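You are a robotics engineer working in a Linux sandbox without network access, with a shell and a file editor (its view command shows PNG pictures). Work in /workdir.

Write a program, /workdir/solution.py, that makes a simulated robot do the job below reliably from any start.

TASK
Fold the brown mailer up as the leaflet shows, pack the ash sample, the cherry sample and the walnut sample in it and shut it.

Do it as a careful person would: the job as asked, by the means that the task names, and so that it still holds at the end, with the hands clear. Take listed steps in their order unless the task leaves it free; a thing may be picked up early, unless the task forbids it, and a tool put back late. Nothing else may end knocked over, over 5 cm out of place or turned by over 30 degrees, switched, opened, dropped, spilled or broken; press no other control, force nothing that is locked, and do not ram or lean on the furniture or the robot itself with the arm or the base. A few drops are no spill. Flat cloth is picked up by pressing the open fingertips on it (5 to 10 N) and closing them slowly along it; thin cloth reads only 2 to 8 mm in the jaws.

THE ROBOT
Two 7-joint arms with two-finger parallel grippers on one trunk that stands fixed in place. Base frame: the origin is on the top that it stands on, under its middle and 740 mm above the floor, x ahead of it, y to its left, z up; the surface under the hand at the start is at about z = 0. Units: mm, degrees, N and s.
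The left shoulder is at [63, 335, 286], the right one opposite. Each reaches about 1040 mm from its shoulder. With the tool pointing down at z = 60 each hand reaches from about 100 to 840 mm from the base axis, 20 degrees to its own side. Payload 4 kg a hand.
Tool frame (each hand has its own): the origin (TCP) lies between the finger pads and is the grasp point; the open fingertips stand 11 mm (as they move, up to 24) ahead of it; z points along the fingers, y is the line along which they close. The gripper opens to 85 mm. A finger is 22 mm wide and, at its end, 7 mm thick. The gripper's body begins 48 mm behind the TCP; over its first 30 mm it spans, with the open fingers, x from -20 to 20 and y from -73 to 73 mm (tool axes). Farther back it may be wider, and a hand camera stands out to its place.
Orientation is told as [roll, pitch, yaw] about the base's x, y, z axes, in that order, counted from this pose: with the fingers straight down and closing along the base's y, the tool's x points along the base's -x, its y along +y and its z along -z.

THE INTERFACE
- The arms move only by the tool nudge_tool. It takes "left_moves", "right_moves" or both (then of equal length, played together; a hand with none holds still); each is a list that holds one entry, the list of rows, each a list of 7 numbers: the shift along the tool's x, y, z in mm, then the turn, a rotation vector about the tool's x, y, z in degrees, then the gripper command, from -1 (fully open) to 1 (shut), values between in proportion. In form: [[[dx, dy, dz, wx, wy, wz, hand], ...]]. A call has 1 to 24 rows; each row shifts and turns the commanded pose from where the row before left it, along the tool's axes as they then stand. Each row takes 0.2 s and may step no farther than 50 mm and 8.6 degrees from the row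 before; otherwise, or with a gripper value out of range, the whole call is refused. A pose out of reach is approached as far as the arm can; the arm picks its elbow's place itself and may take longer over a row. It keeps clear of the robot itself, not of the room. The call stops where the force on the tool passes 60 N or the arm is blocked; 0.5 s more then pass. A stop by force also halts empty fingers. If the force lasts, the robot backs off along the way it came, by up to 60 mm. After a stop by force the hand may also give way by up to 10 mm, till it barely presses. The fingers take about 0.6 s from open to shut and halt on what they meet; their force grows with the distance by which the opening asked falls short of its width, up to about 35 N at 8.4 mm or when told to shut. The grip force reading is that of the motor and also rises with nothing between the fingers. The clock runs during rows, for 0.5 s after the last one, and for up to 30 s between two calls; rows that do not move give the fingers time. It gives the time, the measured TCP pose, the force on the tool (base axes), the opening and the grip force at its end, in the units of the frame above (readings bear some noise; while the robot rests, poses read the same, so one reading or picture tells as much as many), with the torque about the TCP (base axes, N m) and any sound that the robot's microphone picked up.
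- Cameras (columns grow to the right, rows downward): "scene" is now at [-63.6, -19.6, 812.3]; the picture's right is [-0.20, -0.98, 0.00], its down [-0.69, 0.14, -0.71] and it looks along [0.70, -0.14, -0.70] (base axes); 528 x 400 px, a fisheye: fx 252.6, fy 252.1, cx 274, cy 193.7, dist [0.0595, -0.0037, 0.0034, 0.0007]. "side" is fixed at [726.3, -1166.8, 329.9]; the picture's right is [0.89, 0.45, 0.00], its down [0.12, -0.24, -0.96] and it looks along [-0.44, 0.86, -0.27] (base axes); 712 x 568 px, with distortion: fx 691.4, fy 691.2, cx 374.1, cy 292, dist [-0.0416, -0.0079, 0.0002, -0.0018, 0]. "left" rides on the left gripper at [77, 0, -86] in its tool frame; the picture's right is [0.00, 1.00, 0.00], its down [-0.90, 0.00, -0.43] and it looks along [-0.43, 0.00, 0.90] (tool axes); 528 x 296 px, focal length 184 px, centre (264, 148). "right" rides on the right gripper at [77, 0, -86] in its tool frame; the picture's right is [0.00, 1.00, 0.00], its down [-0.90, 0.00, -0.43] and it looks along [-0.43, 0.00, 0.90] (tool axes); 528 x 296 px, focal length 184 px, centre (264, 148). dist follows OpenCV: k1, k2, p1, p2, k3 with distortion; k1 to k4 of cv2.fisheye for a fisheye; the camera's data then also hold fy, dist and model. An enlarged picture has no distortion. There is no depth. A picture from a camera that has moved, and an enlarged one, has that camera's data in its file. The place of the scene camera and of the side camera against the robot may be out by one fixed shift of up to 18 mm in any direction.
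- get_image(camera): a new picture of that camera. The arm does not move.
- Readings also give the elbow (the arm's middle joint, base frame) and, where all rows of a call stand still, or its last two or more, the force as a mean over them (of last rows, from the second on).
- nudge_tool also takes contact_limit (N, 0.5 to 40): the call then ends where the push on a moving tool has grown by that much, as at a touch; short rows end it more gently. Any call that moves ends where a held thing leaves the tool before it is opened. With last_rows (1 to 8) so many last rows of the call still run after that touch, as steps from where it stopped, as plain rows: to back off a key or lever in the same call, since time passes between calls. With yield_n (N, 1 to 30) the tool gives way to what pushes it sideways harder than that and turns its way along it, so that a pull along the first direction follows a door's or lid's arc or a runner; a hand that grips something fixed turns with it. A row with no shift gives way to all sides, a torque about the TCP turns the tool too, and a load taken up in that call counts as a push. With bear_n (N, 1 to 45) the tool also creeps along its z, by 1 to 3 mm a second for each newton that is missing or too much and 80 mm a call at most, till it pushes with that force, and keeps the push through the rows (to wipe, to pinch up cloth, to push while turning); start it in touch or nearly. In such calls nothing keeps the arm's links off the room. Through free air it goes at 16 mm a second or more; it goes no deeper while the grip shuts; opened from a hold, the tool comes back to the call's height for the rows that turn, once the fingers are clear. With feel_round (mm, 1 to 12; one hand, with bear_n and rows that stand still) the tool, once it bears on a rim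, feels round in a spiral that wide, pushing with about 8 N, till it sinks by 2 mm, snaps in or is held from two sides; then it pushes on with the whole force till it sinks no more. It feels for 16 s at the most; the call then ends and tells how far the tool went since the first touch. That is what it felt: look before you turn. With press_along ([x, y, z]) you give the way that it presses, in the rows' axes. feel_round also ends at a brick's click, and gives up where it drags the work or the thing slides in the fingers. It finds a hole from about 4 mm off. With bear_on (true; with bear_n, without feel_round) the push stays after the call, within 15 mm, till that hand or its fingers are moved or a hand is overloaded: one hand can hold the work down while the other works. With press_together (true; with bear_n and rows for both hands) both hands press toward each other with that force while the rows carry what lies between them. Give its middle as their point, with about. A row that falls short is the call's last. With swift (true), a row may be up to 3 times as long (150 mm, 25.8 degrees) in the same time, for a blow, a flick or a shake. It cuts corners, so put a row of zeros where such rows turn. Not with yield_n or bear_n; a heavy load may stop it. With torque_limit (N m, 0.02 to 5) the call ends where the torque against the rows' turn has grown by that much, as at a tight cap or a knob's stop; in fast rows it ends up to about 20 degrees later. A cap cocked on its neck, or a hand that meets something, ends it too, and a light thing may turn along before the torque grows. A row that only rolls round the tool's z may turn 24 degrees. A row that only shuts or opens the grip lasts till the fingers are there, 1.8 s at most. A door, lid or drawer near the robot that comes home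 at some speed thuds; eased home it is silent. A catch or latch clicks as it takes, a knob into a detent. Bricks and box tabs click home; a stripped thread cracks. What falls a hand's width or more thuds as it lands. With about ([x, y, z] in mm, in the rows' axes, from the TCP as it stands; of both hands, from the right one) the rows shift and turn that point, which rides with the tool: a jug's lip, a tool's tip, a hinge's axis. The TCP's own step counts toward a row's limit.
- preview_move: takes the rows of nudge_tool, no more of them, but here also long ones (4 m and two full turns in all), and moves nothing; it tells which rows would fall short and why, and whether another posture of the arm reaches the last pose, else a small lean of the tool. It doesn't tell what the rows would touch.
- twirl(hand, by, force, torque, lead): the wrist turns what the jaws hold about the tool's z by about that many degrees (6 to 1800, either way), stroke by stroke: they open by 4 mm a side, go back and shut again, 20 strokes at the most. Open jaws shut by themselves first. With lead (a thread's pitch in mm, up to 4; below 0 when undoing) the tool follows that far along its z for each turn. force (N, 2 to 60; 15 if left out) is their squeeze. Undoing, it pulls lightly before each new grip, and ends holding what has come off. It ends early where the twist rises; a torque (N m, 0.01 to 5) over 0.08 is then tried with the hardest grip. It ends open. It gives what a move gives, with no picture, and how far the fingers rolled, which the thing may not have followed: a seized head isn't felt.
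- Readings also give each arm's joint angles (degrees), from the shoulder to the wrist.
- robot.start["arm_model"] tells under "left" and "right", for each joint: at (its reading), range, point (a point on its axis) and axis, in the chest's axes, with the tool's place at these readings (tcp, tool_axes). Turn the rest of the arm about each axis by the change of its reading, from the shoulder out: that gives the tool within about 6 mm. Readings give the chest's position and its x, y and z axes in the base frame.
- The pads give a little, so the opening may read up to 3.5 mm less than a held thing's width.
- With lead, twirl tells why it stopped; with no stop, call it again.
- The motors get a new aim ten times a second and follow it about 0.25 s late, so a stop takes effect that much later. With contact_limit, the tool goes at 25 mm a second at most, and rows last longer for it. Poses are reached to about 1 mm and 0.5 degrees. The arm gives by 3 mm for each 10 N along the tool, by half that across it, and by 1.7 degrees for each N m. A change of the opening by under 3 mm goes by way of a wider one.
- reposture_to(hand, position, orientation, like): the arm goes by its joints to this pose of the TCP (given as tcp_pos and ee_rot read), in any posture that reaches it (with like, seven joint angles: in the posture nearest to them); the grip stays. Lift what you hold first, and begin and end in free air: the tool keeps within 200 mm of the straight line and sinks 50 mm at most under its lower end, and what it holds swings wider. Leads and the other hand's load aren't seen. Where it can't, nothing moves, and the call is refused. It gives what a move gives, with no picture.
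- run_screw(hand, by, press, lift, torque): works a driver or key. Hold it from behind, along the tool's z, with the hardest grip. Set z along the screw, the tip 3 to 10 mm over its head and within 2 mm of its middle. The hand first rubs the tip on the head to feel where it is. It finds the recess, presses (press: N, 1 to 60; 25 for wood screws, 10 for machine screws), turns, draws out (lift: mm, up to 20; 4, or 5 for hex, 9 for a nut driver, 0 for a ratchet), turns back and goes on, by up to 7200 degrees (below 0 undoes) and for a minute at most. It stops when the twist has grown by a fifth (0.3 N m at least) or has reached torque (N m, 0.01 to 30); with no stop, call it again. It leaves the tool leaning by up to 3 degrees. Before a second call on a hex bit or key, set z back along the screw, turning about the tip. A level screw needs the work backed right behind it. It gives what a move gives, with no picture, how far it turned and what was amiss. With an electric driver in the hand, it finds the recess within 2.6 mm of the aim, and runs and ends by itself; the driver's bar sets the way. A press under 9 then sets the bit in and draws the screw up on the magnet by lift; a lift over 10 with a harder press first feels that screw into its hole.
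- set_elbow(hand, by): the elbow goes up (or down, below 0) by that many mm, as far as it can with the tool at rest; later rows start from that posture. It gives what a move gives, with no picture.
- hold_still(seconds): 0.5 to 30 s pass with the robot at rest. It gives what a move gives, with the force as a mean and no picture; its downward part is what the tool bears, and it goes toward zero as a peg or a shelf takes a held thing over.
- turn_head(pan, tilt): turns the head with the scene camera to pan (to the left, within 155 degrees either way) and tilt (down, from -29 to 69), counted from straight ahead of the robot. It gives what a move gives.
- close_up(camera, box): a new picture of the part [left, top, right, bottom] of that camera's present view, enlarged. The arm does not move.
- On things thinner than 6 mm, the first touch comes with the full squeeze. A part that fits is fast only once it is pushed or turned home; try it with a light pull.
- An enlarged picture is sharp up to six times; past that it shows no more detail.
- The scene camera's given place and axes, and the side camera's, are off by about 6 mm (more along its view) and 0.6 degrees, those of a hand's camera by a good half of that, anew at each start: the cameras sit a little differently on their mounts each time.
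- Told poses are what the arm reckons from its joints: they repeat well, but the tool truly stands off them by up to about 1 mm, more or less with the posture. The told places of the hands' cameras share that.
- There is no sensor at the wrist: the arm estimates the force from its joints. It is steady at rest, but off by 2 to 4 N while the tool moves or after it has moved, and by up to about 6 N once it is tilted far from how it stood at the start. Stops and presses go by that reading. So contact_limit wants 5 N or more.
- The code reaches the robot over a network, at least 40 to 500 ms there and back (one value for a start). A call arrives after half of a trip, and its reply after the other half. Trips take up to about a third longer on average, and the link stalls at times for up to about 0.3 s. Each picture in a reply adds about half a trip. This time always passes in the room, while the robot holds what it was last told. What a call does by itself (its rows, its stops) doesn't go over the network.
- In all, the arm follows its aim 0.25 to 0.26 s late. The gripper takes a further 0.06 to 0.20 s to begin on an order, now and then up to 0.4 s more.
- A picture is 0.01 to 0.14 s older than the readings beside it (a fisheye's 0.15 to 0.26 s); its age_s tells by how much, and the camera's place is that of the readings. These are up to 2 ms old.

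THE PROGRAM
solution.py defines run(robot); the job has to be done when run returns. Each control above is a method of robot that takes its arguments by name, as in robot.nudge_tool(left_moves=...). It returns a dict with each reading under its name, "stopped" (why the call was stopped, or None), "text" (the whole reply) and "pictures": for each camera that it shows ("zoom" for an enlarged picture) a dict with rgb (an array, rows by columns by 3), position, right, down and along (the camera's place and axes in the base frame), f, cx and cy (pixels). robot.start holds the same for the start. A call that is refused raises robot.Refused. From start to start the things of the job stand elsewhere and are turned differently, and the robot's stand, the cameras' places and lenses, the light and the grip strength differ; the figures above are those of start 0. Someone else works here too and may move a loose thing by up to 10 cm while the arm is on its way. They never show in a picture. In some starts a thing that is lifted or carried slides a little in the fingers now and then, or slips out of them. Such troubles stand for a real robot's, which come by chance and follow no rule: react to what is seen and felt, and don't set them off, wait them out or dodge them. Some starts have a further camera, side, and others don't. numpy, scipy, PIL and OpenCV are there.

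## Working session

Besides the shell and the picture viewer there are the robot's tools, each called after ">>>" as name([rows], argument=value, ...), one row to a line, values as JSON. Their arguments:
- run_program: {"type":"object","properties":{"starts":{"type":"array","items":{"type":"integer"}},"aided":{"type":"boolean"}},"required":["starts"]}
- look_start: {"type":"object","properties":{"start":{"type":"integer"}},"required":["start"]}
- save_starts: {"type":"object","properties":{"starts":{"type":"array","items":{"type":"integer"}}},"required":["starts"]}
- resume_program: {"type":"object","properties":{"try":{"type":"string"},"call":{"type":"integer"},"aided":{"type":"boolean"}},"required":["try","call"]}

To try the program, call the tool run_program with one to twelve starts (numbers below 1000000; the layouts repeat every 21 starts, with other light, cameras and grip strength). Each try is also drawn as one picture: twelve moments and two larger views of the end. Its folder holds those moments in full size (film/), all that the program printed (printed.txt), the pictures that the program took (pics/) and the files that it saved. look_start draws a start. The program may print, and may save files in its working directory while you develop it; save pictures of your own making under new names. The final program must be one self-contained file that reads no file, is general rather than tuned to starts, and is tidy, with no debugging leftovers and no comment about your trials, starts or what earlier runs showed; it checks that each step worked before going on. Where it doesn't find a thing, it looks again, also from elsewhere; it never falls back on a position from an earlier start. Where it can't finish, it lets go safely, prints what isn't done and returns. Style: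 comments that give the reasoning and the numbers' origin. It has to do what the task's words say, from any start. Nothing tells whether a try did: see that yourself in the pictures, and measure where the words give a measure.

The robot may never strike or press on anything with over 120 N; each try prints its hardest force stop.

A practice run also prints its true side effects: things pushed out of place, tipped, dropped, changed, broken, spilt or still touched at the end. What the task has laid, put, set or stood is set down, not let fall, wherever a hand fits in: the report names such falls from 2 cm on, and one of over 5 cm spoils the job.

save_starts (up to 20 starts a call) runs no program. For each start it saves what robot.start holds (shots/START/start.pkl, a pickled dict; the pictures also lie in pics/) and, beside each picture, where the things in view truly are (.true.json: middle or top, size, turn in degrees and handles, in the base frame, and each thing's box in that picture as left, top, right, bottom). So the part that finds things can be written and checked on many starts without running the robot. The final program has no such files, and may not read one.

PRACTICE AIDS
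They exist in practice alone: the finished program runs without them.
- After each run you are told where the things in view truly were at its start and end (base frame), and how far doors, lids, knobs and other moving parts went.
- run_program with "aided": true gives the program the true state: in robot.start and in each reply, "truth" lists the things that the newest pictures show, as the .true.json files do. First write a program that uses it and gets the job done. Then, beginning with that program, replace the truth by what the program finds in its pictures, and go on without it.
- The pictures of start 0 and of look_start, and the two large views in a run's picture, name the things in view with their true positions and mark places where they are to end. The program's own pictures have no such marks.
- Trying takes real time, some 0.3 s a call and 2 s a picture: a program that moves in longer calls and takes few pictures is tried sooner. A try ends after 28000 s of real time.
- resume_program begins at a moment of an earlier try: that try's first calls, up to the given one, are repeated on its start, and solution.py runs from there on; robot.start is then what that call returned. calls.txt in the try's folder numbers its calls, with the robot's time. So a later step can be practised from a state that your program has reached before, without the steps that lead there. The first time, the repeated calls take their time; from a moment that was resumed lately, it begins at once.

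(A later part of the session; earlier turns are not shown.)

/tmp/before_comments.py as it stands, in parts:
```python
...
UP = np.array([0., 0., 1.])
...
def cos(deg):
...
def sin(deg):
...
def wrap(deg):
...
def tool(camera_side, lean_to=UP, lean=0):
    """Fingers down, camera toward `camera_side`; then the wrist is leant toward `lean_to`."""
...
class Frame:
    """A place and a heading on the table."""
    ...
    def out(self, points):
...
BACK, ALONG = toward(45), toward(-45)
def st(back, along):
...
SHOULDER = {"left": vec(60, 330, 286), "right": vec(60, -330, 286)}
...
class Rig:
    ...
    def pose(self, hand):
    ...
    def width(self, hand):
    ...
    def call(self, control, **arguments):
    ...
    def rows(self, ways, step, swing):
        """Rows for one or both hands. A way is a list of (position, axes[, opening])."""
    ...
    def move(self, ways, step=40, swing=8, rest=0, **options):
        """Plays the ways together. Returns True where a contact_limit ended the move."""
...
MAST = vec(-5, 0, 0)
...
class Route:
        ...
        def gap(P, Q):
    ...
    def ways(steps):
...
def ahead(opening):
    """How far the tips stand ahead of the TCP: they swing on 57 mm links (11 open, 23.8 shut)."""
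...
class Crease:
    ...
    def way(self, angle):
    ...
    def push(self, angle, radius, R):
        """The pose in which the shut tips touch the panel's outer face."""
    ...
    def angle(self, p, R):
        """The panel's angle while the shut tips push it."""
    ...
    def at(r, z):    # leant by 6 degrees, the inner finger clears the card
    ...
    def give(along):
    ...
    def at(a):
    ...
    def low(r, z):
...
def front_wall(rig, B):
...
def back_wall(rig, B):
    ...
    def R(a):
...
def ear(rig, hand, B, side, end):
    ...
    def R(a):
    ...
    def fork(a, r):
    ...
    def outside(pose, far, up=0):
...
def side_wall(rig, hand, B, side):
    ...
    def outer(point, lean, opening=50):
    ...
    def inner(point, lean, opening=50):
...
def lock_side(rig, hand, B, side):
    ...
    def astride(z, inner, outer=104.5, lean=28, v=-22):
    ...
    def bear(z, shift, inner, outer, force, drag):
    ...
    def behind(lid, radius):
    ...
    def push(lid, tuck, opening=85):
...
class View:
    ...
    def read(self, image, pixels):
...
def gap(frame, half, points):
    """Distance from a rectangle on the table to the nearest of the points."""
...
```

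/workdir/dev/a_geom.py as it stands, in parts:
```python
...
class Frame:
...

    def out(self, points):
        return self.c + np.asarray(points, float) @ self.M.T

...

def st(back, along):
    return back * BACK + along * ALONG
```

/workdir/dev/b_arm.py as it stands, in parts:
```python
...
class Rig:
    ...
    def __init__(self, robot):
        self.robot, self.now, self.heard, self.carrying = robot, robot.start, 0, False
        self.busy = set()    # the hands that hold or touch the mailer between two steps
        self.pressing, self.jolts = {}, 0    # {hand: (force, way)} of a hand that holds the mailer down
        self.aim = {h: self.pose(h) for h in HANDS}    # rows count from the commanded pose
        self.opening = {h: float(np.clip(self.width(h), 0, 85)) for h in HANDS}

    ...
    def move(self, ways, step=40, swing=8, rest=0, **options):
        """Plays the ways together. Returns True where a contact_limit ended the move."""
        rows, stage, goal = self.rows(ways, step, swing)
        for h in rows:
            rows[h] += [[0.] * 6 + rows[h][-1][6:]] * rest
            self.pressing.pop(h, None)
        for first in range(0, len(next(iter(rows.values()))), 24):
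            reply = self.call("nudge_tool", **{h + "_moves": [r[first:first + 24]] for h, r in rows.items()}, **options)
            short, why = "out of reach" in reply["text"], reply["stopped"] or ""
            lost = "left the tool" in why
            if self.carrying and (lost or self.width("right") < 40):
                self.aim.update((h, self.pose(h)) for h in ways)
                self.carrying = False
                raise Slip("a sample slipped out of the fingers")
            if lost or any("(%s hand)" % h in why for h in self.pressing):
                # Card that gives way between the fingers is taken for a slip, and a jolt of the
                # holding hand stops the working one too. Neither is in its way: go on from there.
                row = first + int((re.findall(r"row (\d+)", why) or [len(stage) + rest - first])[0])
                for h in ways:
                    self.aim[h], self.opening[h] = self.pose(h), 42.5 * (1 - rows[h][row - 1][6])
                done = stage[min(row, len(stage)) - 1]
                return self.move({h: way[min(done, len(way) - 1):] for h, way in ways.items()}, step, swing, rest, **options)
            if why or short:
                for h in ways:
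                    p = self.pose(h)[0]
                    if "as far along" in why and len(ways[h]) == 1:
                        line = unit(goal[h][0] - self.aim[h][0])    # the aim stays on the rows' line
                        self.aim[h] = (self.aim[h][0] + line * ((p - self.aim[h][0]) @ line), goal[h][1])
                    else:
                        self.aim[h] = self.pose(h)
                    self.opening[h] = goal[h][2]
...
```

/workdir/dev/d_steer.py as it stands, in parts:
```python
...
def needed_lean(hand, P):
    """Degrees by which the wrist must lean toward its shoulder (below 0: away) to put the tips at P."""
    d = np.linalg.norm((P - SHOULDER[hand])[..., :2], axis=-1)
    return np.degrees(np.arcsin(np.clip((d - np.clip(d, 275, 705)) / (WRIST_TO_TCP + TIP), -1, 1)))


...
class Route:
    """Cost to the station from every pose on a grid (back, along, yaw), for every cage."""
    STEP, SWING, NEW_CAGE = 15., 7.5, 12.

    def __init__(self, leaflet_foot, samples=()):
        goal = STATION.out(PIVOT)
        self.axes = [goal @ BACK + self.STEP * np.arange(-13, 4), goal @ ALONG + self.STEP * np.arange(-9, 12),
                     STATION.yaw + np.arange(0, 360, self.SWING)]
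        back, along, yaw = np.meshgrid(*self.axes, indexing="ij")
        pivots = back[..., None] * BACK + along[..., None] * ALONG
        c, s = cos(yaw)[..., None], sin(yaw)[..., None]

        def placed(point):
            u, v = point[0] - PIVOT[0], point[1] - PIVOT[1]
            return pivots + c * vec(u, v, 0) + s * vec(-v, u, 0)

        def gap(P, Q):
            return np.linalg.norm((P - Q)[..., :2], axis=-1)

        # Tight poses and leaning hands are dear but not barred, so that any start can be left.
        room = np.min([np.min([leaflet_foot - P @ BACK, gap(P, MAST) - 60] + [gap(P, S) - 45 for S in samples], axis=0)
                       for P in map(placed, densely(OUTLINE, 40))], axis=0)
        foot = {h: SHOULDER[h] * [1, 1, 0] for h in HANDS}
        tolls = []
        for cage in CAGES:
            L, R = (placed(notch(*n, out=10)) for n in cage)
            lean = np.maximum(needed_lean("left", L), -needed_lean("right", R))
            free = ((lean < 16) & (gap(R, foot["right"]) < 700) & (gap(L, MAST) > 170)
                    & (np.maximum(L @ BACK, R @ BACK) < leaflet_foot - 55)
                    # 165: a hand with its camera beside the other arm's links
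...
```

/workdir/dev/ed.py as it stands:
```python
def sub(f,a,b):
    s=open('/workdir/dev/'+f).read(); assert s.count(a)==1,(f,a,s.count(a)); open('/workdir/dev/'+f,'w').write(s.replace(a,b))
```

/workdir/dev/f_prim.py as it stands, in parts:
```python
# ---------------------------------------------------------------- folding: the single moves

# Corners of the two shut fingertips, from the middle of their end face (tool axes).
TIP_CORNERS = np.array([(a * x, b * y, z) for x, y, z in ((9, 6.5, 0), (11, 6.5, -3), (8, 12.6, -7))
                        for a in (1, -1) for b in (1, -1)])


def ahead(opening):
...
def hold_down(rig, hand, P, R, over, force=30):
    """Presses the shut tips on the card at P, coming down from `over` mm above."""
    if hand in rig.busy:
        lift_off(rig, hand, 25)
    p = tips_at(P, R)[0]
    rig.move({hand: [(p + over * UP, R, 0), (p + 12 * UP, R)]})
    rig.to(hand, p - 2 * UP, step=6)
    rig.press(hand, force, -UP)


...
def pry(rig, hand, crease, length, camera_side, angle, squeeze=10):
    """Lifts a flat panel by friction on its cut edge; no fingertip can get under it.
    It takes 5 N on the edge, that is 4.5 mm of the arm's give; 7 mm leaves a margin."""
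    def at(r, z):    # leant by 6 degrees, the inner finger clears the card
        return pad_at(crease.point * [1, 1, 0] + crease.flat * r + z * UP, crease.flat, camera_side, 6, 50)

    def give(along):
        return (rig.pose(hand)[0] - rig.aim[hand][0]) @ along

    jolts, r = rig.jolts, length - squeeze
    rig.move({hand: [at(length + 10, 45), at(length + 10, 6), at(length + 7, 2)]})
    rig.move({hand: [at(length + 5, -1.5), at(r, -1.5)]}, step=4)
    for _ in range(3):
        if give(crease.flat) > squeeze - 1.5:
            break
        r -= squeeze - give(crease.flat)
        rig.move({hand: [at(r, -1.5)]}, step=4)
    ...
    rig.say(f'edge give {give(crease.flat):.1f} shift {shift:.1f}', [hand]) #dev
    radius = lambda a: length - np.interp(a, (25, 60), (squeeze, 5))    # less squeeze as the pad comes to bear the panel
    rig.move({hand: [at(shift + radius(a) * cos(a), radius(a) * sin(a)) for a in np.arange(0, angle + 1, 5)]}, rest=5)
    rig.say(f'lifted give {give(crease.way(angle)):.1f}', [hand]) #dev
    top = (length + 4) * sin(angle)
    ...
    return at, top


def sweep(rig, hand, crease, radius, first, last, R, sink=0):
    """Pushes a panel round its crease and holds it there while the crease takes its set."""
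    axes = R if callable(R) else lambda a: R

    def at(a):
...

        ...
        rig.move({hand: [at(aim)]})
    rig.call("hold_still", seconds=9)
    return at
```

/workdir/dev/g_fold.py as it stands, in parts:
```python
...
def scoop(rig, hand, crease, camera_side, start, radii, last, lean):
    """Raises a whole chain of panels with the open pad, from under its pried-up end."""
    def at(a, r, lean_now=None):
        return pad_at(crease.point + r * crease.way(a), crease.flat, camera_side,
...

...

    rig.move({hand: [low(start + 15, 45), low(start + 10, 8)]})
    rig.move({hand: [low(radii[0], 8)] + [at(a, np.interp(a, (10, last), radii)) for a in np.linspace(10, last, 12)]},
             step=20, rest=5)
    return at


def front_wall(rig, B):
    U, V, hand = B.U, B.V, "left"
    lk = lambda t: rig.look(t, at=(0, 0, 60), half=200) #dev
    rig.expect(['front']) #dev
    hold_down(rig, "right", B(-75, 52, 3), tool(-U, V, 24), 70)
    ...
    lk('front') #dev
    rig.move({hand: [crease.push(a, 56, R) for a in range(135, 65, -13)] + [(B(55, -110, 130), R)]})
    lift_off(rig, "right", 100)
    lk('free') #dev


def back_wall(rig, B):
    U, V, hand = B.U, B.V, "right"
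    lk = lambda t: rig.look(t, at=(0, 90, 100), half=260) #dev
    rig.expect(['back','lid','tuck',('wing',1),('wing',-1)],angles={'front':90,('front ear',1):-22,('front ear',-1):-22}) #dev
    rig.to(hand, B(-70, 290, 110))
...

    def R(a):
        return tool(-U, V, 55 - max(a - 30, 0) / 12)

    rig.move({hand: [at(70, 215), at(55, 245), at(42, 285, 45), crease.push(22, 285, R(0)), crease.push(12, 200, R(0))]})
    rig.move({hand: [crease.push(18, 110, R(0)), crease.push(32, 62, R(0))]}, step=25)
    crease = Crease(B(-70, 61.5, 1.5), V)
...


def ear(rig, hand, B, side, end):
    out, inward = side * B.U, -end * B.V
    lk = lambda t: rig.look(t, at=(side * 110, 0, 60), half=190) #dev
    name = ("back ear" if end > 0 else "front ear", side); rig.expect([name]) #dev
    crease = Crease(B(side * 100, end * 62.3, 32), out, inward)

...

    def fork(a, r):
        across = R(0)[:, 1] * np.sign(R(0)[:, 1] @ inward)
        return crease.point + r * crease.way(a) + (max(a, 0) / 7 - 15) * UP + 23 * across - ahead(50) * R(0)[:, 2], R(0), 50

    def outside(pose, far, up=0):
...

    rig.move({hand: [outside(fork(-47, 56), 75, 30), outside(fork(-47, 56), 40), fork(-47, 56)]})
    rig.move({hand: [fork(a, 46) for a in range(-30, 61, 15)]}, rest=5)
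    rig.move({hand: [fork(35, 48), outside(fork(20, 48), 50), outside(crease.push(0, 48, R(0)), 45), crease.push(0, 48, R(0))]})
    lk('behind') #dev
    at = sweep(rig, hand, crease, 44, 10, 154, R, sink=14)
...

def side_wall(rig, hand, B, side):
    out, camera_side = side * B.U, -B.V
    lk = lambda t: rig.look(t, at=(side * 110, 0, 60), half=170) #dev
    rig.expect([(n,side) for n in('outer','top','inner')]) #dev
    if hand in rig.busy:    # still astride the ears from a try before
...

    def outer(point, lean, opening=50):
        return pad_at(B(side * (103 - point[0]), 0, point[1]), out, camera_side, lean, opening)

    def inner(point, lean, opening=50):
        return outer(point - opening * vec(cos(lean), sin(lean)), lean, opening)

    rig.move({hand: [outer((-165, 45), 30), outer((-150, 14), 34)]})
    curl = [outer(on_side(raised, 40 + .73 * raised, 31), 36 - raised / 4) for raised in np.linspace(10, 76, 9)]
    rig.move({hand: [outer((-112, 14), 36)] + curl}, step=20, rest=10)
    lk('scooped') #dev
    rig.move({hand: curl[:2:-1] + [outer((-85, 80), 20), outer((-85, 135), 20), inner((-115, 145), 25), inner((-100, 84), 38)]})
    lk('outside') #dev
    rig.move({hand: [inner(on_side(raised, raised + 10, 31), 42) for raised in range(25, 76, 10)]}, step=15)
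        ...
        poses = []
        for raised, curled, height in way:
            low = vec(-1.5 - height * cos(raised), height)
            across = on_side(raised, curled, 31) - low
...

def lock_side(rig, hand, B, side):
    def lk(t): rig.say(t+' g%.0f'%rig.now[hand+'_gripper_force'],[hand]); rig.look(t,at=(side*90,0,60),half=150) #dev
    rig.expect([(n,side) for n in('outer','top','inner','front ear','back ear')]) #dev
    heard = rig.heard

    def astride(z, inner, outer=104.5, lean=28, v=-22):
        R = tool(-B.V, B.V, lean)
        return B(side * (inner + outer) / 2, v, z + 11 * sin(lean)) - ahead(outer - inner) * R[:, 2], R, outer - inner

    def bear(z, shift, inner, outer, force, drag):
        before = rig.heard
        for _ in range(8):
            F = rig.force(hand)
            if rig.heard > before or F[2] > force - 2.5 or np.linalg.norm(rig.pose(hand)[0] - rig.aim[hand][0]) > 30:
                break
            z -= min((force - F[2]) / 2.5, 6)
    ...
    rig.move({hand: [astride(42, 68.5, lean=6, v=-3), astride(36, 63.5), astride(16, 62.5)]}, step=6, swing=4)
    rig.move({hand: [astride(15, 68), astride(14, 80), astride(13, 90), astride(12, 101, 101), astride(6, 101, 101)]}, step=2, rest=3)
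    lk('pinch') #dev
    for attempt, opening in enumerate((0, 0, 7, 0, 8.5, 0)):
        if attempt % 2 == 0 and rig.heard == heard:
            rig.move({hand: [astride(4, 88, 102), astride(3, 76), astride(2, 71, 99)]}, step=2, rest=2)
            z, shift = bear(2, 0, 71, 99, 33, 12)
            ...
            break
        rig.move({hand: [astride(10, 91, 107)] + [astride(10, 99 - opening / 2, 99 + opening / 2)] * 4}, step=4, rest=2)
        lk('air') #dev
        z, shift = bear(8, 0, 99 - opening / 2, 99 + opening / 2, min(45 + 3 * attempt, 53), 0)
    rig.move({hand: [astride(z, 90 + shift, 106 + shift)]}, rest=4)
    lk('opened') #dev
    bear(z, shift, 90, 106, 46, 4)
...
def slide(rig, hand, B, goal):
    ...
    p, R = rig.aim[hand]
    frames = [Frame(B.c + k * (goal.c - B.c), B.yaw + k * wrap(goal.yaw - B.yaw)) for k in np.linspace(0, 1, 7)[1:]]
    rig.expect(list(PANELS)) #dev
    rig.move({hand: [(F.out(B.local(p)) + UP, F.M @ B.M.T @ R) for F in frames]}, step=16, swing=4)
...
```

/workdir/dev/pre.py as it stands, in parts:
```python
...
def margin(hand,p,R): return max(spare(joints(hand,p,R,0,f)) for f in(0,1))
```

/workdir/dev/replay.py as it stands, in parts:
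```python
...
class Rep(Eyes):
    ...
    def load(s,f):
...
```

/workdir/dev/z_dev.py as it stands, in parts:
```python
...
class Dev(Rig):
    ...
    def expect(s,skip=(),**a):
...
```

```bash
cd /workdir && cat dev/k_job.py dev/9_run.py
```

```text
# ---------------------------------------------------------------- looking about

# Places and camera headings from which the right hand overlooks the table. Seeing the blank from
# all three, turned by 80 degrees and 25 cm apart, fixes the cameras to within a millimetre.
VANTAGES = ((st(0, 600) + 320 * UP, -30), (st(-60, 640) + 330 * UP, -110), (st(-20, 820) + 300 * UP, -45))


def rise(rig, hands=HANDS):
    rig.move({h: [(rig.aim[h][0] + max(300 - rig.aim[h][0][2], 0) * UP, rig.aim[h][1], 85)] for h in hands})


def overlook(rig):
    rise(rig)
    for hand, p in (("right", VANTAGES[0][0]), ("left", st(100, 280) + 320 * UP)):
        rig.posture(hand, p, tool(toward(CAMERA_SIDE)))


def visit(rig, vantage):
    rig.to("right", vantage[0], tool(toward(vantage[1])))


def survey(rig, eyes):
    """The first round: the blank, the cameras, the table and the samples."""
    overlook(rig)
    views = []
    for vantage in VANTAGES:
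        visit(rig, vantage)
        eyes.blank(eyes.B)
        views += eyes.view("right")
    eyes.table = survey_table(views + eyes.view("left"))
    for name in WOODS:
        find_sample(rig, eyes, name)


def find_blank(rig, eyes, guess):
    if eyes.blank(guess):
        return
    overlook(rig)
    for vantage in VANTAGES:
        visit(rig, vantage)
        if eyes.blank():
            return overlook(rig)
    raise Trouble("the mailer is nowhere to be seen")


def find_sample(rig, eyes, name):
    rise(rig, ["right"])
    for vantage in VANTAGES[::-1]:
        visit(rig, vantage)
        if eyes.seek(name):
            return
    raise Trouble("the %s sample is nowhere to be seen" % name)


def look(rig, eyes, guess=None, changed=None):
    """The mailer's frame. If it is not made out, the free hands draw back for another look."""
    if not eyes.mailer(guess, changed):
        poses = {h: rig.aim[h] for h in HANDS if h not in rig.busy}
        for hand, (p, R) in poses.items():
            rig.to(hand, p - 60 * R[:, 2])
        if not eyes.mailer(guess, changed):
            raise Trouble("the mailer cannot be made out")
        for hand, (p, R) in poses.items():
            rig.to(hand, p)
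    return eyes.B


# ---------------------------------------------------------------- the samples

SAMPLE_RIM = densely(SAMPLE, 12)


def take(rig, eyes, name, depth):
    """Picks a sample off the table, with the fingertips `depth` below its top. Someone may move
    it at any time, so it is looked at from 150 above and once more from 35."""
    height, facing = 150, lengthwise(eyes.samples[name])
    for _ in range(14):
        S = eyes.samples[name]
        facing = lengthwise(S) if height > 35 else lengthwise(S, facing)
        p, R = gripping(S(0, 0, 16 - depth), facing)
        rig.move({"right": [(p + height * UP, R, 85)]})
        seen = eyes.sample(name, 130 if height > 35 else 40)
        if not seen:
            if height > 35:
                find_sample(rig, eyes, name)
            height = 150
        elif np.linalg.norm(seen.c - S.c) > 15 or abs(seen.V @ facing) > sin(10):
            continue
        elif height > 35:
            height = 35
        elif grasp(rig, *gripping(seen(0, 0, 16 - depth), lengthwise(seen, facing))):
            return
        else:
            rig.to("right", p + 35 * UP)
    raise Trouble("the %s sample could not be picked up" % name)


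def gap(frame, half, points):
    """Distance from a rectangle on the table to the nearest of the points."""
    return np.linalg.norm(np.maximum(abs(frame.local(points)[:, :2]) - half, 0), axis=1).min()


def in_the_work(S):
    """Whether a sample lies where the mailer or the hands come down to the table at the stations."""
    rim = S.out(SAMPLE_RIM)
    return (rim @ ALONG < np.interp(rim @ BACK, (-175, -155, -35, -15), (610, 650, 660, 770))).any()


def parking_plan(samples, swept, table):
    """{name: place} for the samples that are in the way."""
    def crowded(A, B):    # 14 by 50: the open fingers
        return min(gap(P, half, Q.out(SAMPLE_RIM)) for P, Q in ((A, B), (B, A)) for half in ((55, 34), (14, 50))) == 0

    spots = [Frame(st(back, along), yaw) for back in range(-230, 170, 10)
             for along in np.arange(table.end - 36, 630, -10) for yaw in (-45, 45)]
    spots = [S for S in spots if not in_the_work(Frame(S.c - 4 * ALONG + 4 * BACK, S.yaw))    # 4: to spare
             and np.linalg.norm((S.c - SHOULDER["right"])[:2]) < 680 and (S.out(SAMPLE) @ BACK).min() > table.front + 17]
    dear = np.array([15 * max(25 - gap(S, (45, 24), swept), 0) + 3 * max(S.c @ ALONG + 80 - table.end, 0) for S in spots])
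    for pull in (0, 10):    # the nearest places, or, on a short table, packed into its front corner
        places, plan = dict(samples), {}
        for name in sorted(samples, key=lambda n: samples[n].c @ (BACK - ALONG)):
            if in_the_work(samples[name]) or gap(samples[name], (45, 24), swept) < 18:
                cost = dear + [np.linalg.norm(S.c - samples[name].c) + pull * S.c @ (BACK - ALONG) for S in spots]
                plan[name] = next((spots[i] for i in cost.argsort()
                                   if not any(crowded(spots[i], places[n]) for n in places if n != name)), None)
                places[name] = plan[name] or samples[name]
        if all(plan.values()):
            return {name: spot for name, spot in plan.items() if np.linalg.norm(spot.c - samples[name].c) > 6
                    or abs(spot.V @ samples[name].U) > sin(8)}
    raise Trouble("there is no room to lay the samples aside")


def lay_aside(rig, eyes, name, spot):
    take(rig, eyes, name, 11)
    try:
        rig.by("right", 26 * UP, step=25)    # just over the other samples
        if not put_down(rig, spot.c, lengthwise(spot), 11, 26):
            raise Trouble("there is something where the %s sample was to lie" % name)
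    except Slip:
        spot = Frame(rig.pose("right")[0], spot.yaw)
    rig.move({"right": [(rig.aim["right"][0] + 30 * UP, rig.aim["right"][1], 61), (rig.aim["right"][0] + 140 * UP, rig.aim["right"][1], 85)]})
    eyes.samples[name] = spot
    if not eyes.sample(name, 100):
        find_sample(rig, eyes, name)


def clear_the_way(rig, eyes):
    """Lays aside the samples that the blank would sweep or the work would cover."""
    outline = densely(np.c_[OUTLINE, np.zeros(len(OUTLINE))], 30)
    swept = np.vstack([pose.out(outline) for _, poses in Route(eyes.table.leaflet).strokes(eyes.B) for pose in poses])
    for _ in range(7):
        plan = parking_plan(eyes.samples, swept, eyes.table)
        if not plan:
            return
        lay_aside(rig, eyes, *next(iter(plan.items())))


def lies_well(B, S):
    """Whether a sample in the box leaves room for the wings beside it and the tuck before it."""
    u, v, _ = B.local(S.out(SAMPLE)).T
    return abs(u).max() < 88 and v.min() > -51


def pack(rig, eyes, name, u, depth):
    """Lays a sample in the box, with its length from front to back and its middle at u.
    The open hand fits between the walls only within 26 of the middle; from there it pushes."""
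    side, within = np.sign(u), None
    for _ in range(5):
        B = eyes.B
        beside, R = B(-240, 0), tool(toward(-10))
        try:
            if within is None:
                rig.to("right", beside + 170 * UP, R)
                take(rig, eyes, name, depth)
                rig.by("right", 30 * UP, step=25)    # carried low as far as the box
                rig.move({"right": [(beside + 57 * UP, R), (beside + 135 * UP, R)]}, step=30)
            else:    # it fell in, or lies badly: it is picked up again
                p, R = gripping(within(0, 0, 19 - depth), lengthwise(within, -B.V))
                rig.move({"right": [(p + 110 * UP, R, 61)]})
                if not grasp(rig, p, R):
                    raise Slip()
                rig.to("right", p + 105 * UP, step=25)
            p, R = gripping(B(side * 26, 5, 19 - depth), -B.V)
            rig.move({"right": [(p + 105 * UP, R)]}, step=30)
            B = look(rig, eyes)
            if not put_down(rig, B(side * 26, 5, 3), -B.V, depth, 105):
                rig.to("right", beside + 135 * UP, tool(toward(-10)), step=30)    # it has slid in the fingers
                put_down(rig, eyes.samples[name].c, lengthwise(eyes.samples[name]), depth, 105)
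                raise Slip()
            if u:
                push_aside(rig, B, side, 26, abs(u))
            placed = True
        except Slip:
            placed = False
        p, R = rig.aim["right"]
        rig.move({"right": [(p + max(150 - p[2], 0) * UP, R)] + [(beside + 170 * UP, tool(toward(-10)))] * int(B.local(p)[0] < -240)
                  + [(B(0, 0, 170), tool(-B.V), 85)]})
        B = look(rig, eyes)
        within = eyes.contents().get(name)
        if within and (placed and lies_well(B, within) or abs(B.local(within.c)[0]) > 36):
            return
    raise Trouble("the %s sample could not be packed" % name)


# ---------------------------------------------------------------- the job

# The mailer is slid from one place to the next, for each step to be in reach of both hands.
SIDE_STATION = Frame(st(19, 541), 119)
PACK_STATION = Frame(st(45, 480), 119)
WING_STATIONS = {-1: Frame(st(22, 557), 119), 1: Frame(st(-35, 535), 42)}
LID_STATION = Frame(st(30, 620), 90)


def near(B, goal, mm, degrees):
    return np.linalg.norm(B.c - goal.c) < mm and abs(wrap(B.yaw - goal.yaw)) < degrees


def steer(rig, eyes):
    """Brings the flat blank to its station, one stroke at a time."""
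    route = Route(eyes.table.leaflet, [S.c for S in eyes.samples.values()])
    for _ in range(12):
        if near(eyes.B, STATION, 12, 4):
            overlook(rig)
            find_blank(rig, eyes, eyes.B)
            if near(eyes.B, STATION, 15, 5):
                return
        cage, poses = route.strokes(eyes.B)[0]
        stroke(rig, cage, poses)
        find_blank(rig, eyes, poses[-1])
    raise Trouble("the blank could not be steered into place")


def fold(rig, eyes, step, result, least):
    """Does a step till the first panel of `result`, the angles that it leaves once the card has
    sprung back, is seen to stand at `least` degrees or more."""
    panel = next(iter(result))
    for _ in range(3):
        look(rig, eyes, step(eyes.B), result)
        if eyes.angles[panel] >= least:
            return eyes.B
    raise Trouble("the %s would not fold" % (panel if isinstance(panel, str) else panel[0]))


def shift(rig, eyes, hand, side, goal):
    """Slides the box to the goal by a side wall, which that hand then still holds."""
    for _ in range(3):
        if hand not in rig.busy:
            take_wall(rig, hand, look(rig, eyes), side)
        if 5 < rig.width(hand) < 14:    # the double wall reads 9.3
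            slide(rig, hand, look(rig, eyes), goal)
            if near(look(rig, eyes, goal), goal, 15, 6):
                return eyes.B
        leave_wall(rig, hand)
    raise Trouble("the box could not be slid along")


def raise_walls(rig, eyes):
    def front(B):
        if not near(B, STATION, 25, 8):
            overlook(rig)
            steer(rig, eyes)
            B = eyes.B
        rig.move({"right": [(B(-75, 120, 110), tool(-B.U), 0)]})
        front_wall(rig, B)

    fold(rig, eyes, front, {"front": 85, ("front ear", 1): -7, ("front ear", -1): -7}, 68)
    fold(rig, eyes, lambda B: back_wall(rig, B), {"back": 83, "lid": -39, "tuck": 24, ("back ear", 1): -26, ("back ear", -1): -26}, 68)


def close_side(rig, eyes, hand, side):
    """Ears in, the side wall up, over and down, and its tabs into the slots; the other hand holds the base."""
    look(rig, eyes)
    for end, wall in ((1, "back"), (-1, "front")):
        # An ear that is bent in pulls its wall out by 5 degrees, unless the other side holds it.
        result = {(wall + " ear", side): 90, wall: eyes.angles[wall] - 5 * (side < 0)}
        B = fold(rig, eyes, lambda B: ear(rig, hand, B, side, end), result, 60)
    if side > 0:    # the left hand comes round to the pose for prying
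        rig.to(hand, B(240, -10, 110), tool(-B.V, B.U, 6))
    B = fold(rig, eyes, lambda B: side_wall(rig, hand, B, side), {("outer", side): 90, ("top", side): 10, ("inner", side): 127}, 70)
    lock_side(rig, hand, B, side)
    eyes.angles.update({("outer", side): 90, ("top", side): 85, ("inner", side): 95, "front": 84.5, "back": 84.5})
    rig.grip(hand, 0)
    lift_off(rig, HANDS[hand == "left"], 110)


def close_sides(rig, eyes):
    B = eyes.B
    hold_down(rig, "left", B(65, -5, 3), tool(-B.V, -B.V, 8), 22)
    rig.to("right", B(-260, 200, 80))
    close_side(rig, eyes, "right", -1)
    rig.to("left", B(150, -110, 200), tool(-B.V))
    shift(rig, eyes, "right", -1, SIDE_STATION)
    leave_wall(rig, "right")

    B = look(rig, eyes)
    rig.to("right", B(-70, 0, 135), tool(-B.U))
    hold_down(rig, "right", B(-55, 0, 3), tool(-B.U), 95)
    rig.posture("left", B(230, 40, 130), tool(B.U, B.U, 40))
    close_side(rig, eyes, "left", 1)
    rig.to("right", B(-170, 0, 200), tool(-B.V))
    B = shift(rig, eyes, "left", 1, PACK_STATION)
    leave_wall(rig, "left")
    rig.to("left", B(230, -40, 170), tool(-B.V))
    look(rig, eyes)


def pack_all(rig, eyes):
    # The middle one comes last. It is held higher up, so that the fingers stay clear of the others.
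    for name, u, depth in (("ash", 54, 11), ("cherry", -54, 11), ("walnut", 0, 8)):
        pack(rig, eyes, name, u, depth)
    missing = set(WOODS) - set(eyes.contents())
    if missing:
        print("Not clearly seen in the box any more:", ", ".join(sorted(missing)))


def lid_angle(eyes):
    return eyes.angles["back"] + eyes.angles["lid"]


def bend_wing(rig, eyes, hand, side, lid, share):
    look(rig, eyes)
    fold(rig, eyes, lambda B: start_wing(rig, hand, B, side, lid_angle(eyes)), {("wing", side): 51, "lid": lid}, 33)
    return fold(rig, eyes, lambda B: wing(rig, hand, B, side, lid_angle(eyes), share), {("wing", side): 90, "lid": -8}, 78)


def bend_wings(rig, eyes):
    B = eyes.B
    rig.move({"right": [(B(-240, 0, 170), tool(toward(-10))), (WING_STATIONS[-1](-200, 100, 280), tool(-B.U, B.V, 20))]})
    rig.to("left", B(130, -60, 170))
    shift(rig, eyes, "left", 1, WING_STATIONS[-1])
    B = bend_wing(rig, eyes, "right", -1, -38, 0)
    leave_wall(rig, "left")
    rig.to("left", B(200, -40, 200), tool(-B.V))
    rig.to("right", B(-190, -40, 170), tool(-B.V))
    B = shift(rig, eyes, "right", -1, WING_STATIONS[1])
    rig.posture("left", B(160, 130, 290), tool(B.U, B.U + B.V, 20), 10)
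    bend_wing(rig, eyes, "left", 1, -15, 1)


def shut(rig, eyes):
    B = shift(rig, eyes, "right", -1, LID_STATION)
    leave_wall(rig, "right")
    rig.move({"right": [(B(-130, -60, 330), tool(-B.V)), (B(-60, 30, 340), tool(-B.U))]})
    rig.posture("left", B(200, -18, 180), tool(-B.V, B.U, 35), 10)
    anchor(rig, "left", look(rig, eyes), 1)
    look(rig, eyes)
    fold(rig, eyes, lambda B: bend_tuck(rig, "right", B, lid_angle(eyes), eyes.angles["tuck"]), {"tuck": 53, "lid": -20}, 42)
    B = fold(rig, eyes, lambda B: shut_lid(rig, "right", B, lid_angle(eyes)), {"lid": 95, "tuck": 84}, 86)
    lift_off(rig, "left", 120, unit(UP + B.U))
    rig.call("hold_still", seconds=5)
    look(rig, eyes)
    if eyes.angles["lid"] < 86:
        raise Trouble("the lid has sprung open again")


def bring_into_place(rig, eyes):
    survey(rig, eyes)
    if eyes.B is None:
        find_blank(rig, eyes, None)
    clear_the_way(rig, eyes)
    overlook(rig)
    find_blank(rig, eyes, eyes.B)
    steer(rig, eyes)


STAGES = (("bringing the blank into place", bring_into_place), ("raising the front and back walls", raise_walls),
          ("closing the sides", close_sides), ("packing the samples", pack_all),
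          ("bending the lid's wings", bend_wings), ("shutting the lid", shut))


def let_go(rig):
    """Sets down what is carried, opens the fingers a little and draws both hands back."""
    rig.pressing.clear()
    if rig.carrying:
        with suppress(Trouble, rig.robot.Refused):
            rig.to("right", rig.aim["right"][0] * [1, 1, 0] + 22 * UP, step=20, contact_limit=8)
        rig.carrying = False
    for hand in HANDS:
        with suppress(Trouble, rig.robot.Refused):    # the other arm may be in the way
            rig.grip(hand, min(max(rig.width(hand), 0) + 12, 85))
            rig.by(hand, -70 * rig.aim[hand][1][:, 2], step=15)
        with suppress(Trouble, rig.robot.Refused):
            rig.by(hand, max(260 - rig.aim[hand][0][2], 0) * UP, step=25)


def do(rig, eyes):
    for done, (_, stage) in enumerate(STAGES):
        try:
            stage(rig, eyes)
        except (Trouble, rig.robot.Refused) as trouble:
            print(traceback.format_exc()[-1200:]) #dev
            print("Stopped: %s. Not done: %s." % (trouble, "; ".join(what for what, _ in STAGES[done:])))
            return let_go(rig)
    print("The mailer is folded, packed and shut.")


def run(robot):
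    rig = Rig(robot)
    do(rig, Eyes(rig))
```

```bash
cd /workdir && cp -r dev dev_bak_0700 && cat dev/ed.py && cat > /tmp/t1.py <<'EOF'
import sys; sys.path.insert(0,'/workdir/dev')
def sub(f,a,b):
    p=f'/workdir/dev/{f}.py'; s=open(p).read()
    assert s.count(a)==1,(f,s.count(a),a)
    open(p,'w').write(s.replace(a,b))
# ---- a_geom / b_arm
sub('a_geom','def st(back, along):\n','def st(back, along):\n    """A point on the table, from its distances toward the back and along it."""\n')
sub('a_geom','    def out(self, points):\n','    def out(self, points):\n')
sub('b_arm','''            reply = self.call("nudge_tool", **{h + "_moves": [r[first:first + 24]] for h, r in rows.items()}, **options)
''','''            moves = {h + "_moves": [r[first:first + 24]] for h, r in rows.items()}
            reply = self.call("nudge_tool", **moves, **options)
''')
sub('b_arm','''            if self.carrying and (lost or self.width("right") < 40):
''','''            if self.carrying and (lost or self.width("right") < 40):    # a sample is 48 wide
''')
sub('b_arm','''                return self.move({h: way[min(done, len(way) - 1):] for h, way in ways.items()}, step, swing, rest, **options)
''','''                ways = {h: way[min(done, len(way) - 1):] for h, way in ways.items()}
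                return self.move(ways, step, swing, rest, **options)
''')
sub('b_arm','''        """Plays the ways together. Returns True where a contact_limit ended the move."""
''','''        """Plays the ways together, in rows of at most `step` mm and `swing` degrees, and adds `rest`
        rows that stand still. Returns True where a contact_limit ended the move."""
''')
sub('b_arm','''        self.pressing, self.jolts = {}, 0    # {hand: (force, way)} of a hand that holds the mailer down
''','''        self.pressing = {}    # {hand: (force, way)} of a hand that holds the mailer down
        self.jolts = 0    # how often such a push was broken off
''')
sub('b_arm','''        self.robot, self.now, self.heard, self.carrying = robot, robot.start, 0, False
''','''        self.robot, self.now = robot, robot.start
        self.heard = 0    # clicks so far
        self.carrying = False    # whether the right hand has a sample
''')
# ---- d_steer
sub('d_steer','''    d = np.linalg.norm((P - SHOULDER[hand])[..., :2], axis=-1)
''','''    d = np.linalg.norm((P - SHOULDER[hand])[..., :2], axis=-1)    # upright, the arm's links span 275 to 705
''')
sub('d_steer','''    STEP, SWING, NEW_CAGE = 15., 7.5, 12.
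''','''    STEP, SWING = 15., 7.5    # the grid, in mm and degrees
    NEW_CAGE = 12.    # setting the fingers anew takes as long as so many steps
''')
sub('d_steer','''        room = np.min([np.min([leaflet_foot - P @ BACK, gap(P, MAST) - 60] + [gap(P, S) - 45 for S in samples], axis=0)
''','''        room = np.min([np.min([leaflet_foot - P @ BACK, gap(P, MAST) - 60, *(gap(P, S) - 45 for S in samples)], axis=0)
''')
# ---- f_prim
sub('f_prim','''# ---------------------------------------------------------------- folding: the single moves

''','''# ---------------------------------------------------------------- folding: the single moves

# A crease keeps about 0.6 of the angle at which it was held for some 9 s. So whatever is to
# stand square is bent to between 145 and 155 degrees and held there.
SETTING_TIME = 9

''')
sub('f_prim','''    rig.call("hold_still", seconds=9)
''','''    rig.call("hold_still", seconds=SETTING_TIME)
''')
sub('f_prim','''    """Presses the shut tips on the card at P, coming down from `over` mm above."""
''','''    """Presses the shut tips on the card at P, coming down from `over` mm above. 30 N gives more
    friction than the other hand's push on a panel, and stays well under the arm's 60 N stop."""
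''')
sub('f_prim','''    It takes 5 N on the edge, that is 4.5 mm of the arm's give; 7 mm leaves a margin."""
''','''    It takes 5 N on the edge, that is 4.5 mm of the arm's give; a `squeeze` of 7 to 10 mm leaves a
    margin. Returns the pad's pose for (distance from the crease, height) and the edge's height."""
''')
sub('f_prim','''    jolts, r = rig.jolts, length - squeeze
''','''    def radius(a):    # less squeeze as the pad comes to bear the panel
        return length - np.interp(a, (25, 60), (squeeze, 5))

    jolts, r = rig.jolts, length - squeeze
''')
sub('f_prim','''    radius = lambda a: length - np.interp(a, (25, 60), (squeeze, 5))    # less squeeze as the pad comes to bear the panel
''','')
sub('f_prim','''    for _ in range(3):
        if give(crease.flat)''','''    for _ in range(3):    # the give tells where the edge truly is
        if give(crease.flat)''')
sub('f_prim','''    rig.move({hand: [at(shift + radius(a) * cos(a), radius(a) * sin(a)) for a in np.arange(0, angle + 1, 5)]}, rest=5)
''','''    rig.move({hand: [at(shift + radius(a) * cos(a), radius(a) * sin(a)) for a in range(0, angle + 1, 5)]}, rest=5)
''')
sub('f_prim','''    """Pushes a panel round its crease and holds it there while the crease takes its set."""
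''','''    """Pushes a panel round its crease and holds it there while the crease takes its set.
    R is the tool's axes, or gives them for an angle. Returns the tips' pose for an angle."""
''')

# ---- g_fold
sub('g_fold','''    """Raises a whole chain of panels with the open pad, from under its pried-up end."""
''','''    """Raises a whole chain of panels with the open pad, from under its pried-up end at `start` from
    the crease. Returns the pad's pose for (angle, radius)."""
''')
sub('g_fold','''    rig.move({hand: [low(radii[0], 8)] + [at(a, np.interp(a, (10, last), radii)) for a in np.linspace(10, last, 12)]},
             step=20, rest=5)
''','''    arc = [at(a, np.interp(a, (10, last), radii)) for a in np.linspace(10, last, 12)]
    rig.move({hand: [low(radii[0], 8)] + arc}, step=20, rest=5)
''')
sub('g_fold','''def front_wall(rig, B):
''','''def front_wall(rig, B):
    """The right hand holds the base. The left pries the wall (68 high) up, which leaves it standing
    at about 45 degrees, and then sweeps it over from behind. B is the mailer's frame throughout."""
''')
sub('g_fold','''    rig.move({hand: [crease.push(a, 56, R) for a in range(135, 65, -13)] + [(B(55, -110, 130), R)]})
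''','''    # The tips go back along the arc: lifted straight, they would drag the wall with them.
    rig.move({hand: [crease.push(a, 56, R) for a in range(135, 65, -13)] + [(B(55, -110, 130), R)]})
''')
sub('g_fold','''def back_wall(rig, B):
''','''def back_wall(rig, B):
    """The back wall has no free edge: the lid and the tuck flap hang on it. The right hand pries up
    the flap (61 long), scoops up the lid from under it, and so gets behind the wall itself."""
''')
sub('g_fold','''    def R(a):
        return tool(-U, V, 55 - max(a - 30, 0) / 12)

    rig.move({hand: [at(70, 215), at(55, 245), at(42, 285, 45), crease.push(22, 285, R(0)), crease.push(12, 200, R(0))]})
''','''    def R(a):    # leant far, for the hand to pass under the lid
        return tool(-U, V, 55 - max(a - 30, 0) / 12)

    rig.move({hand: [at(70, 215), at(55, 245), at(42, 285, 45),
                     crease.push(22, 285, R(0)), crease.push(12, 200, R(0))]})
''')
sub('g_fold','''def ear(rig, hand, B, side, end):
''','''def ear(rig, hand, B, side, end):
    """Turns in the ear of the back (end 1) or front wall (-1) on that side (1 or -1 along u)."""
''')
sub('g_fold','''    name = ("back ear" if end > 0 else "front ear", side); rig.expect([name]) #dev
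''','''    name = ("back ear" if end > 0 else "front ear", side); rig.expect([name]) #dev
''')
sub('g_fold','''    def R(a):
        slant =''','''    def R(a):    # leant out over the side, and turned so that hand and camera miss the lid and the walls
        slant =''')
sub('g_fold','''    def fork(a, r):
        across = R(0)[:, 1] * np.sign(R(0)[:, 1] @ inward)
        return crease.point + r * crease.way(a) + (max(a, 0) / 7 - 15) * UP + 23 * across - ahead(50) * R(0)[:, 2], R(0), 50
''','''    def fork(a, r):    # the open fingers astride the ear, the outer pad on it
        across = R(0)[:, 1] * np.sign(R(0)[:, 1] @ inward)
        pad = crease.point + r * crease.way(a) + (max(a, 0) / 7 - 15) * UP
        return pad + 23 * across - ahead(50) * R(0)[:, 2], R(0), 50
''')
sub('g_fold','''    rig.move({hand: [outside(fork(-47, 56), 75, 30)''','''    # An ear may stand out by 30 degrees. The fork catches it wherever it is and gives it a first
    # bend, which makes room for the shut tips behind it.
    rig.move({hand: [outside(fork(-47, 56), 75, 30)''')
sub('g_fold','''    rig.move({hand: [fork(35, 48), outside(fork(20, 48), 50), outside(crease.push(0, 48, R(0)), 45), crease.push(0, 48, R(0))]})
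''','''    behind = crease.push(0, 48, R(0))
    rig.move({hand: [fork(35, 48), outside(fork(20, 48), 50), outside(behind, 45), behind]})
''')
sub('g_fold','''def side_wall(rig, hand, B, side):
''','''def side_wall(rig, hand, B, side):
    """Raises a side wall outside the ears and rolls its inner half over them. The hand is left
    astride the ears, with one pad on the outer wall and one on the inner."""
''')
sub('g_fold','''    def outer(point, lean, opening=50):
''','''    def outer(point, lean, opening=50):    # the outer pad at (inward from the side's crease, up)
''')
sub('g_fold','''    def inner(point, lean, opening=50):
''','''    def inner(point, lean, opening=50):    # the inner pad there
''')
sub('g_fold','''    rig.move({hand: [outer((-165, 45), 30), outer((-150, 14), 34)]})
''','''    # From under the pried-up end, the outer pad raises the whole side and gives its creases a set.
    rig.move({hand: [outer((-165, 45), 30), outer((-150, 14), 34)]})
''')
sub('g_fold','''    rig.move({hand: curl[:2:-1] + [outer((-85, 80), 20), outer((-85, 135), 20), inner((-115, 145), 25), inner((-100, 84), 38)]})
''','''    # Then both fingers go behind it: the inner one rolls the top over, the outer one keeps the wall up.
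    rig.move({hand: curl[:2:-1] + [outer((-85, 80), 20), outer((-85, 135), 20),
                                   inner((-115, 145), 25), inner((-100, 84), 38)]})
''')
sub('g_fold','''        for raised, curled, height in way:
''','''        for raised, curled, height in way:    # height: of the outer pad on the wall
''')
sub('g_fold','''def lock_side(rig, hand, B, side):
''','''def lock_side(rig, hand, B, side):
    """Pinches the double wall shut and presses it down till its tabs click into the base.
    The tabs stand 4 proud of the inner wall, so they drag on the base and stop short of the slots
    (u 95 to 99.5) as long as the wall bears any load."""
''')
sub('g_fold','''    def astride(z, inner, outer=104.5, lean=28, v=-22):
''','''    def astride(z, inner, outer=104.5, lean=28, v=-22):
        """The pads at those u. Leant by 28 degrees, the palm meets the ridge before the tips meet the base."""
''')
sub('g_fold','''    def bear(z, shift, inner, outer, force, drag):
''','''    def bear(z, shift, inner, outer, force, drag):
        """Goes down and sideways in short steps, till the palm bears `force` and the hand pulls
        outward with `drag`, or a click is heard. 2.5 and 4 N a mm: hand and box give that much."""
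''')
sub('g_fold','''            if rig.heard > before or F[2] > force - 2.5 or np.linalg.norm(rig.pose(hand)[0] - rig.aim[hand][0]) > 30:
''','''            give = np.linalg.norm(rig.pose(hand)[0] - rig.aim[hand][0])
            if rig.heard > before or F[2] > force - 2.5 or give > 30:
''')
sub('g_fold','''    rig.move({hand: [astride(15, 68), astride(14, 80), astride(13, 90), astride(12, 101, 101), astride(6, 101, 101)]}, step=2, rest=3)
''','''    pinch = [astride(15, 68), astride(14, 80), astride(13, 90), astride(12, 101, 101), astride(6, 101, 101)]
    rig.move({hand: pinch}, step=2, rest=3)
''')
sub('g_fold','''        if attempt % 2 == 0 and rig.heard == heard:
''','''        if attempt % 2 == 0 and rig.heard == heard:    # a first press sets the ridge's creases square
''')
sub('g_fold','''        rig.move({hand: [astride(10, 91, 107)] +''','''        # Unloaded and pinched, the tabs hop over the slots; a looser pinch puts them farther in.
        # Then comes the press, a little harder each time but short of the arm's 60 N stop.
        rig.move({hand: [astride(10, 91, 107)] +''')
sub('g_fold','''    rig.move({hand: [astride(z, 90 + shift, 106 + shift)]}, rest=4)
''','''    # With the fingers slack, a last press seats both tabs to their full depth.
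    rig.move({hand: [astride(z, 90 + shift, 106 + shift)]}, rest=4)
''')
sub('g_fold','''    frames = [Frame(B.c + k * (goal.c - B.c), B.yaw + k * wrap(goal.yaw - B.yaw)) for k in np.linspace(0, 1, 7)[1:]]
''','''    frames = [Frame(B.c + k * (goal.c - B.c), B.yaw + k * wrap(goal.yaw - B.yaw)) for k in np.linspace(0, 1, 7)[1:]]
''')
EOF
python3 /tmp/t1.py && echo ok
```

```text
def sub(f,a,b):
    s=open('/workdir/dev/'+f).read(); assert s.count(a)==1,(f,a,s.count(a)); open('/workdir/dev/'+f,'w').write(s.replace(a,b))
ok
```

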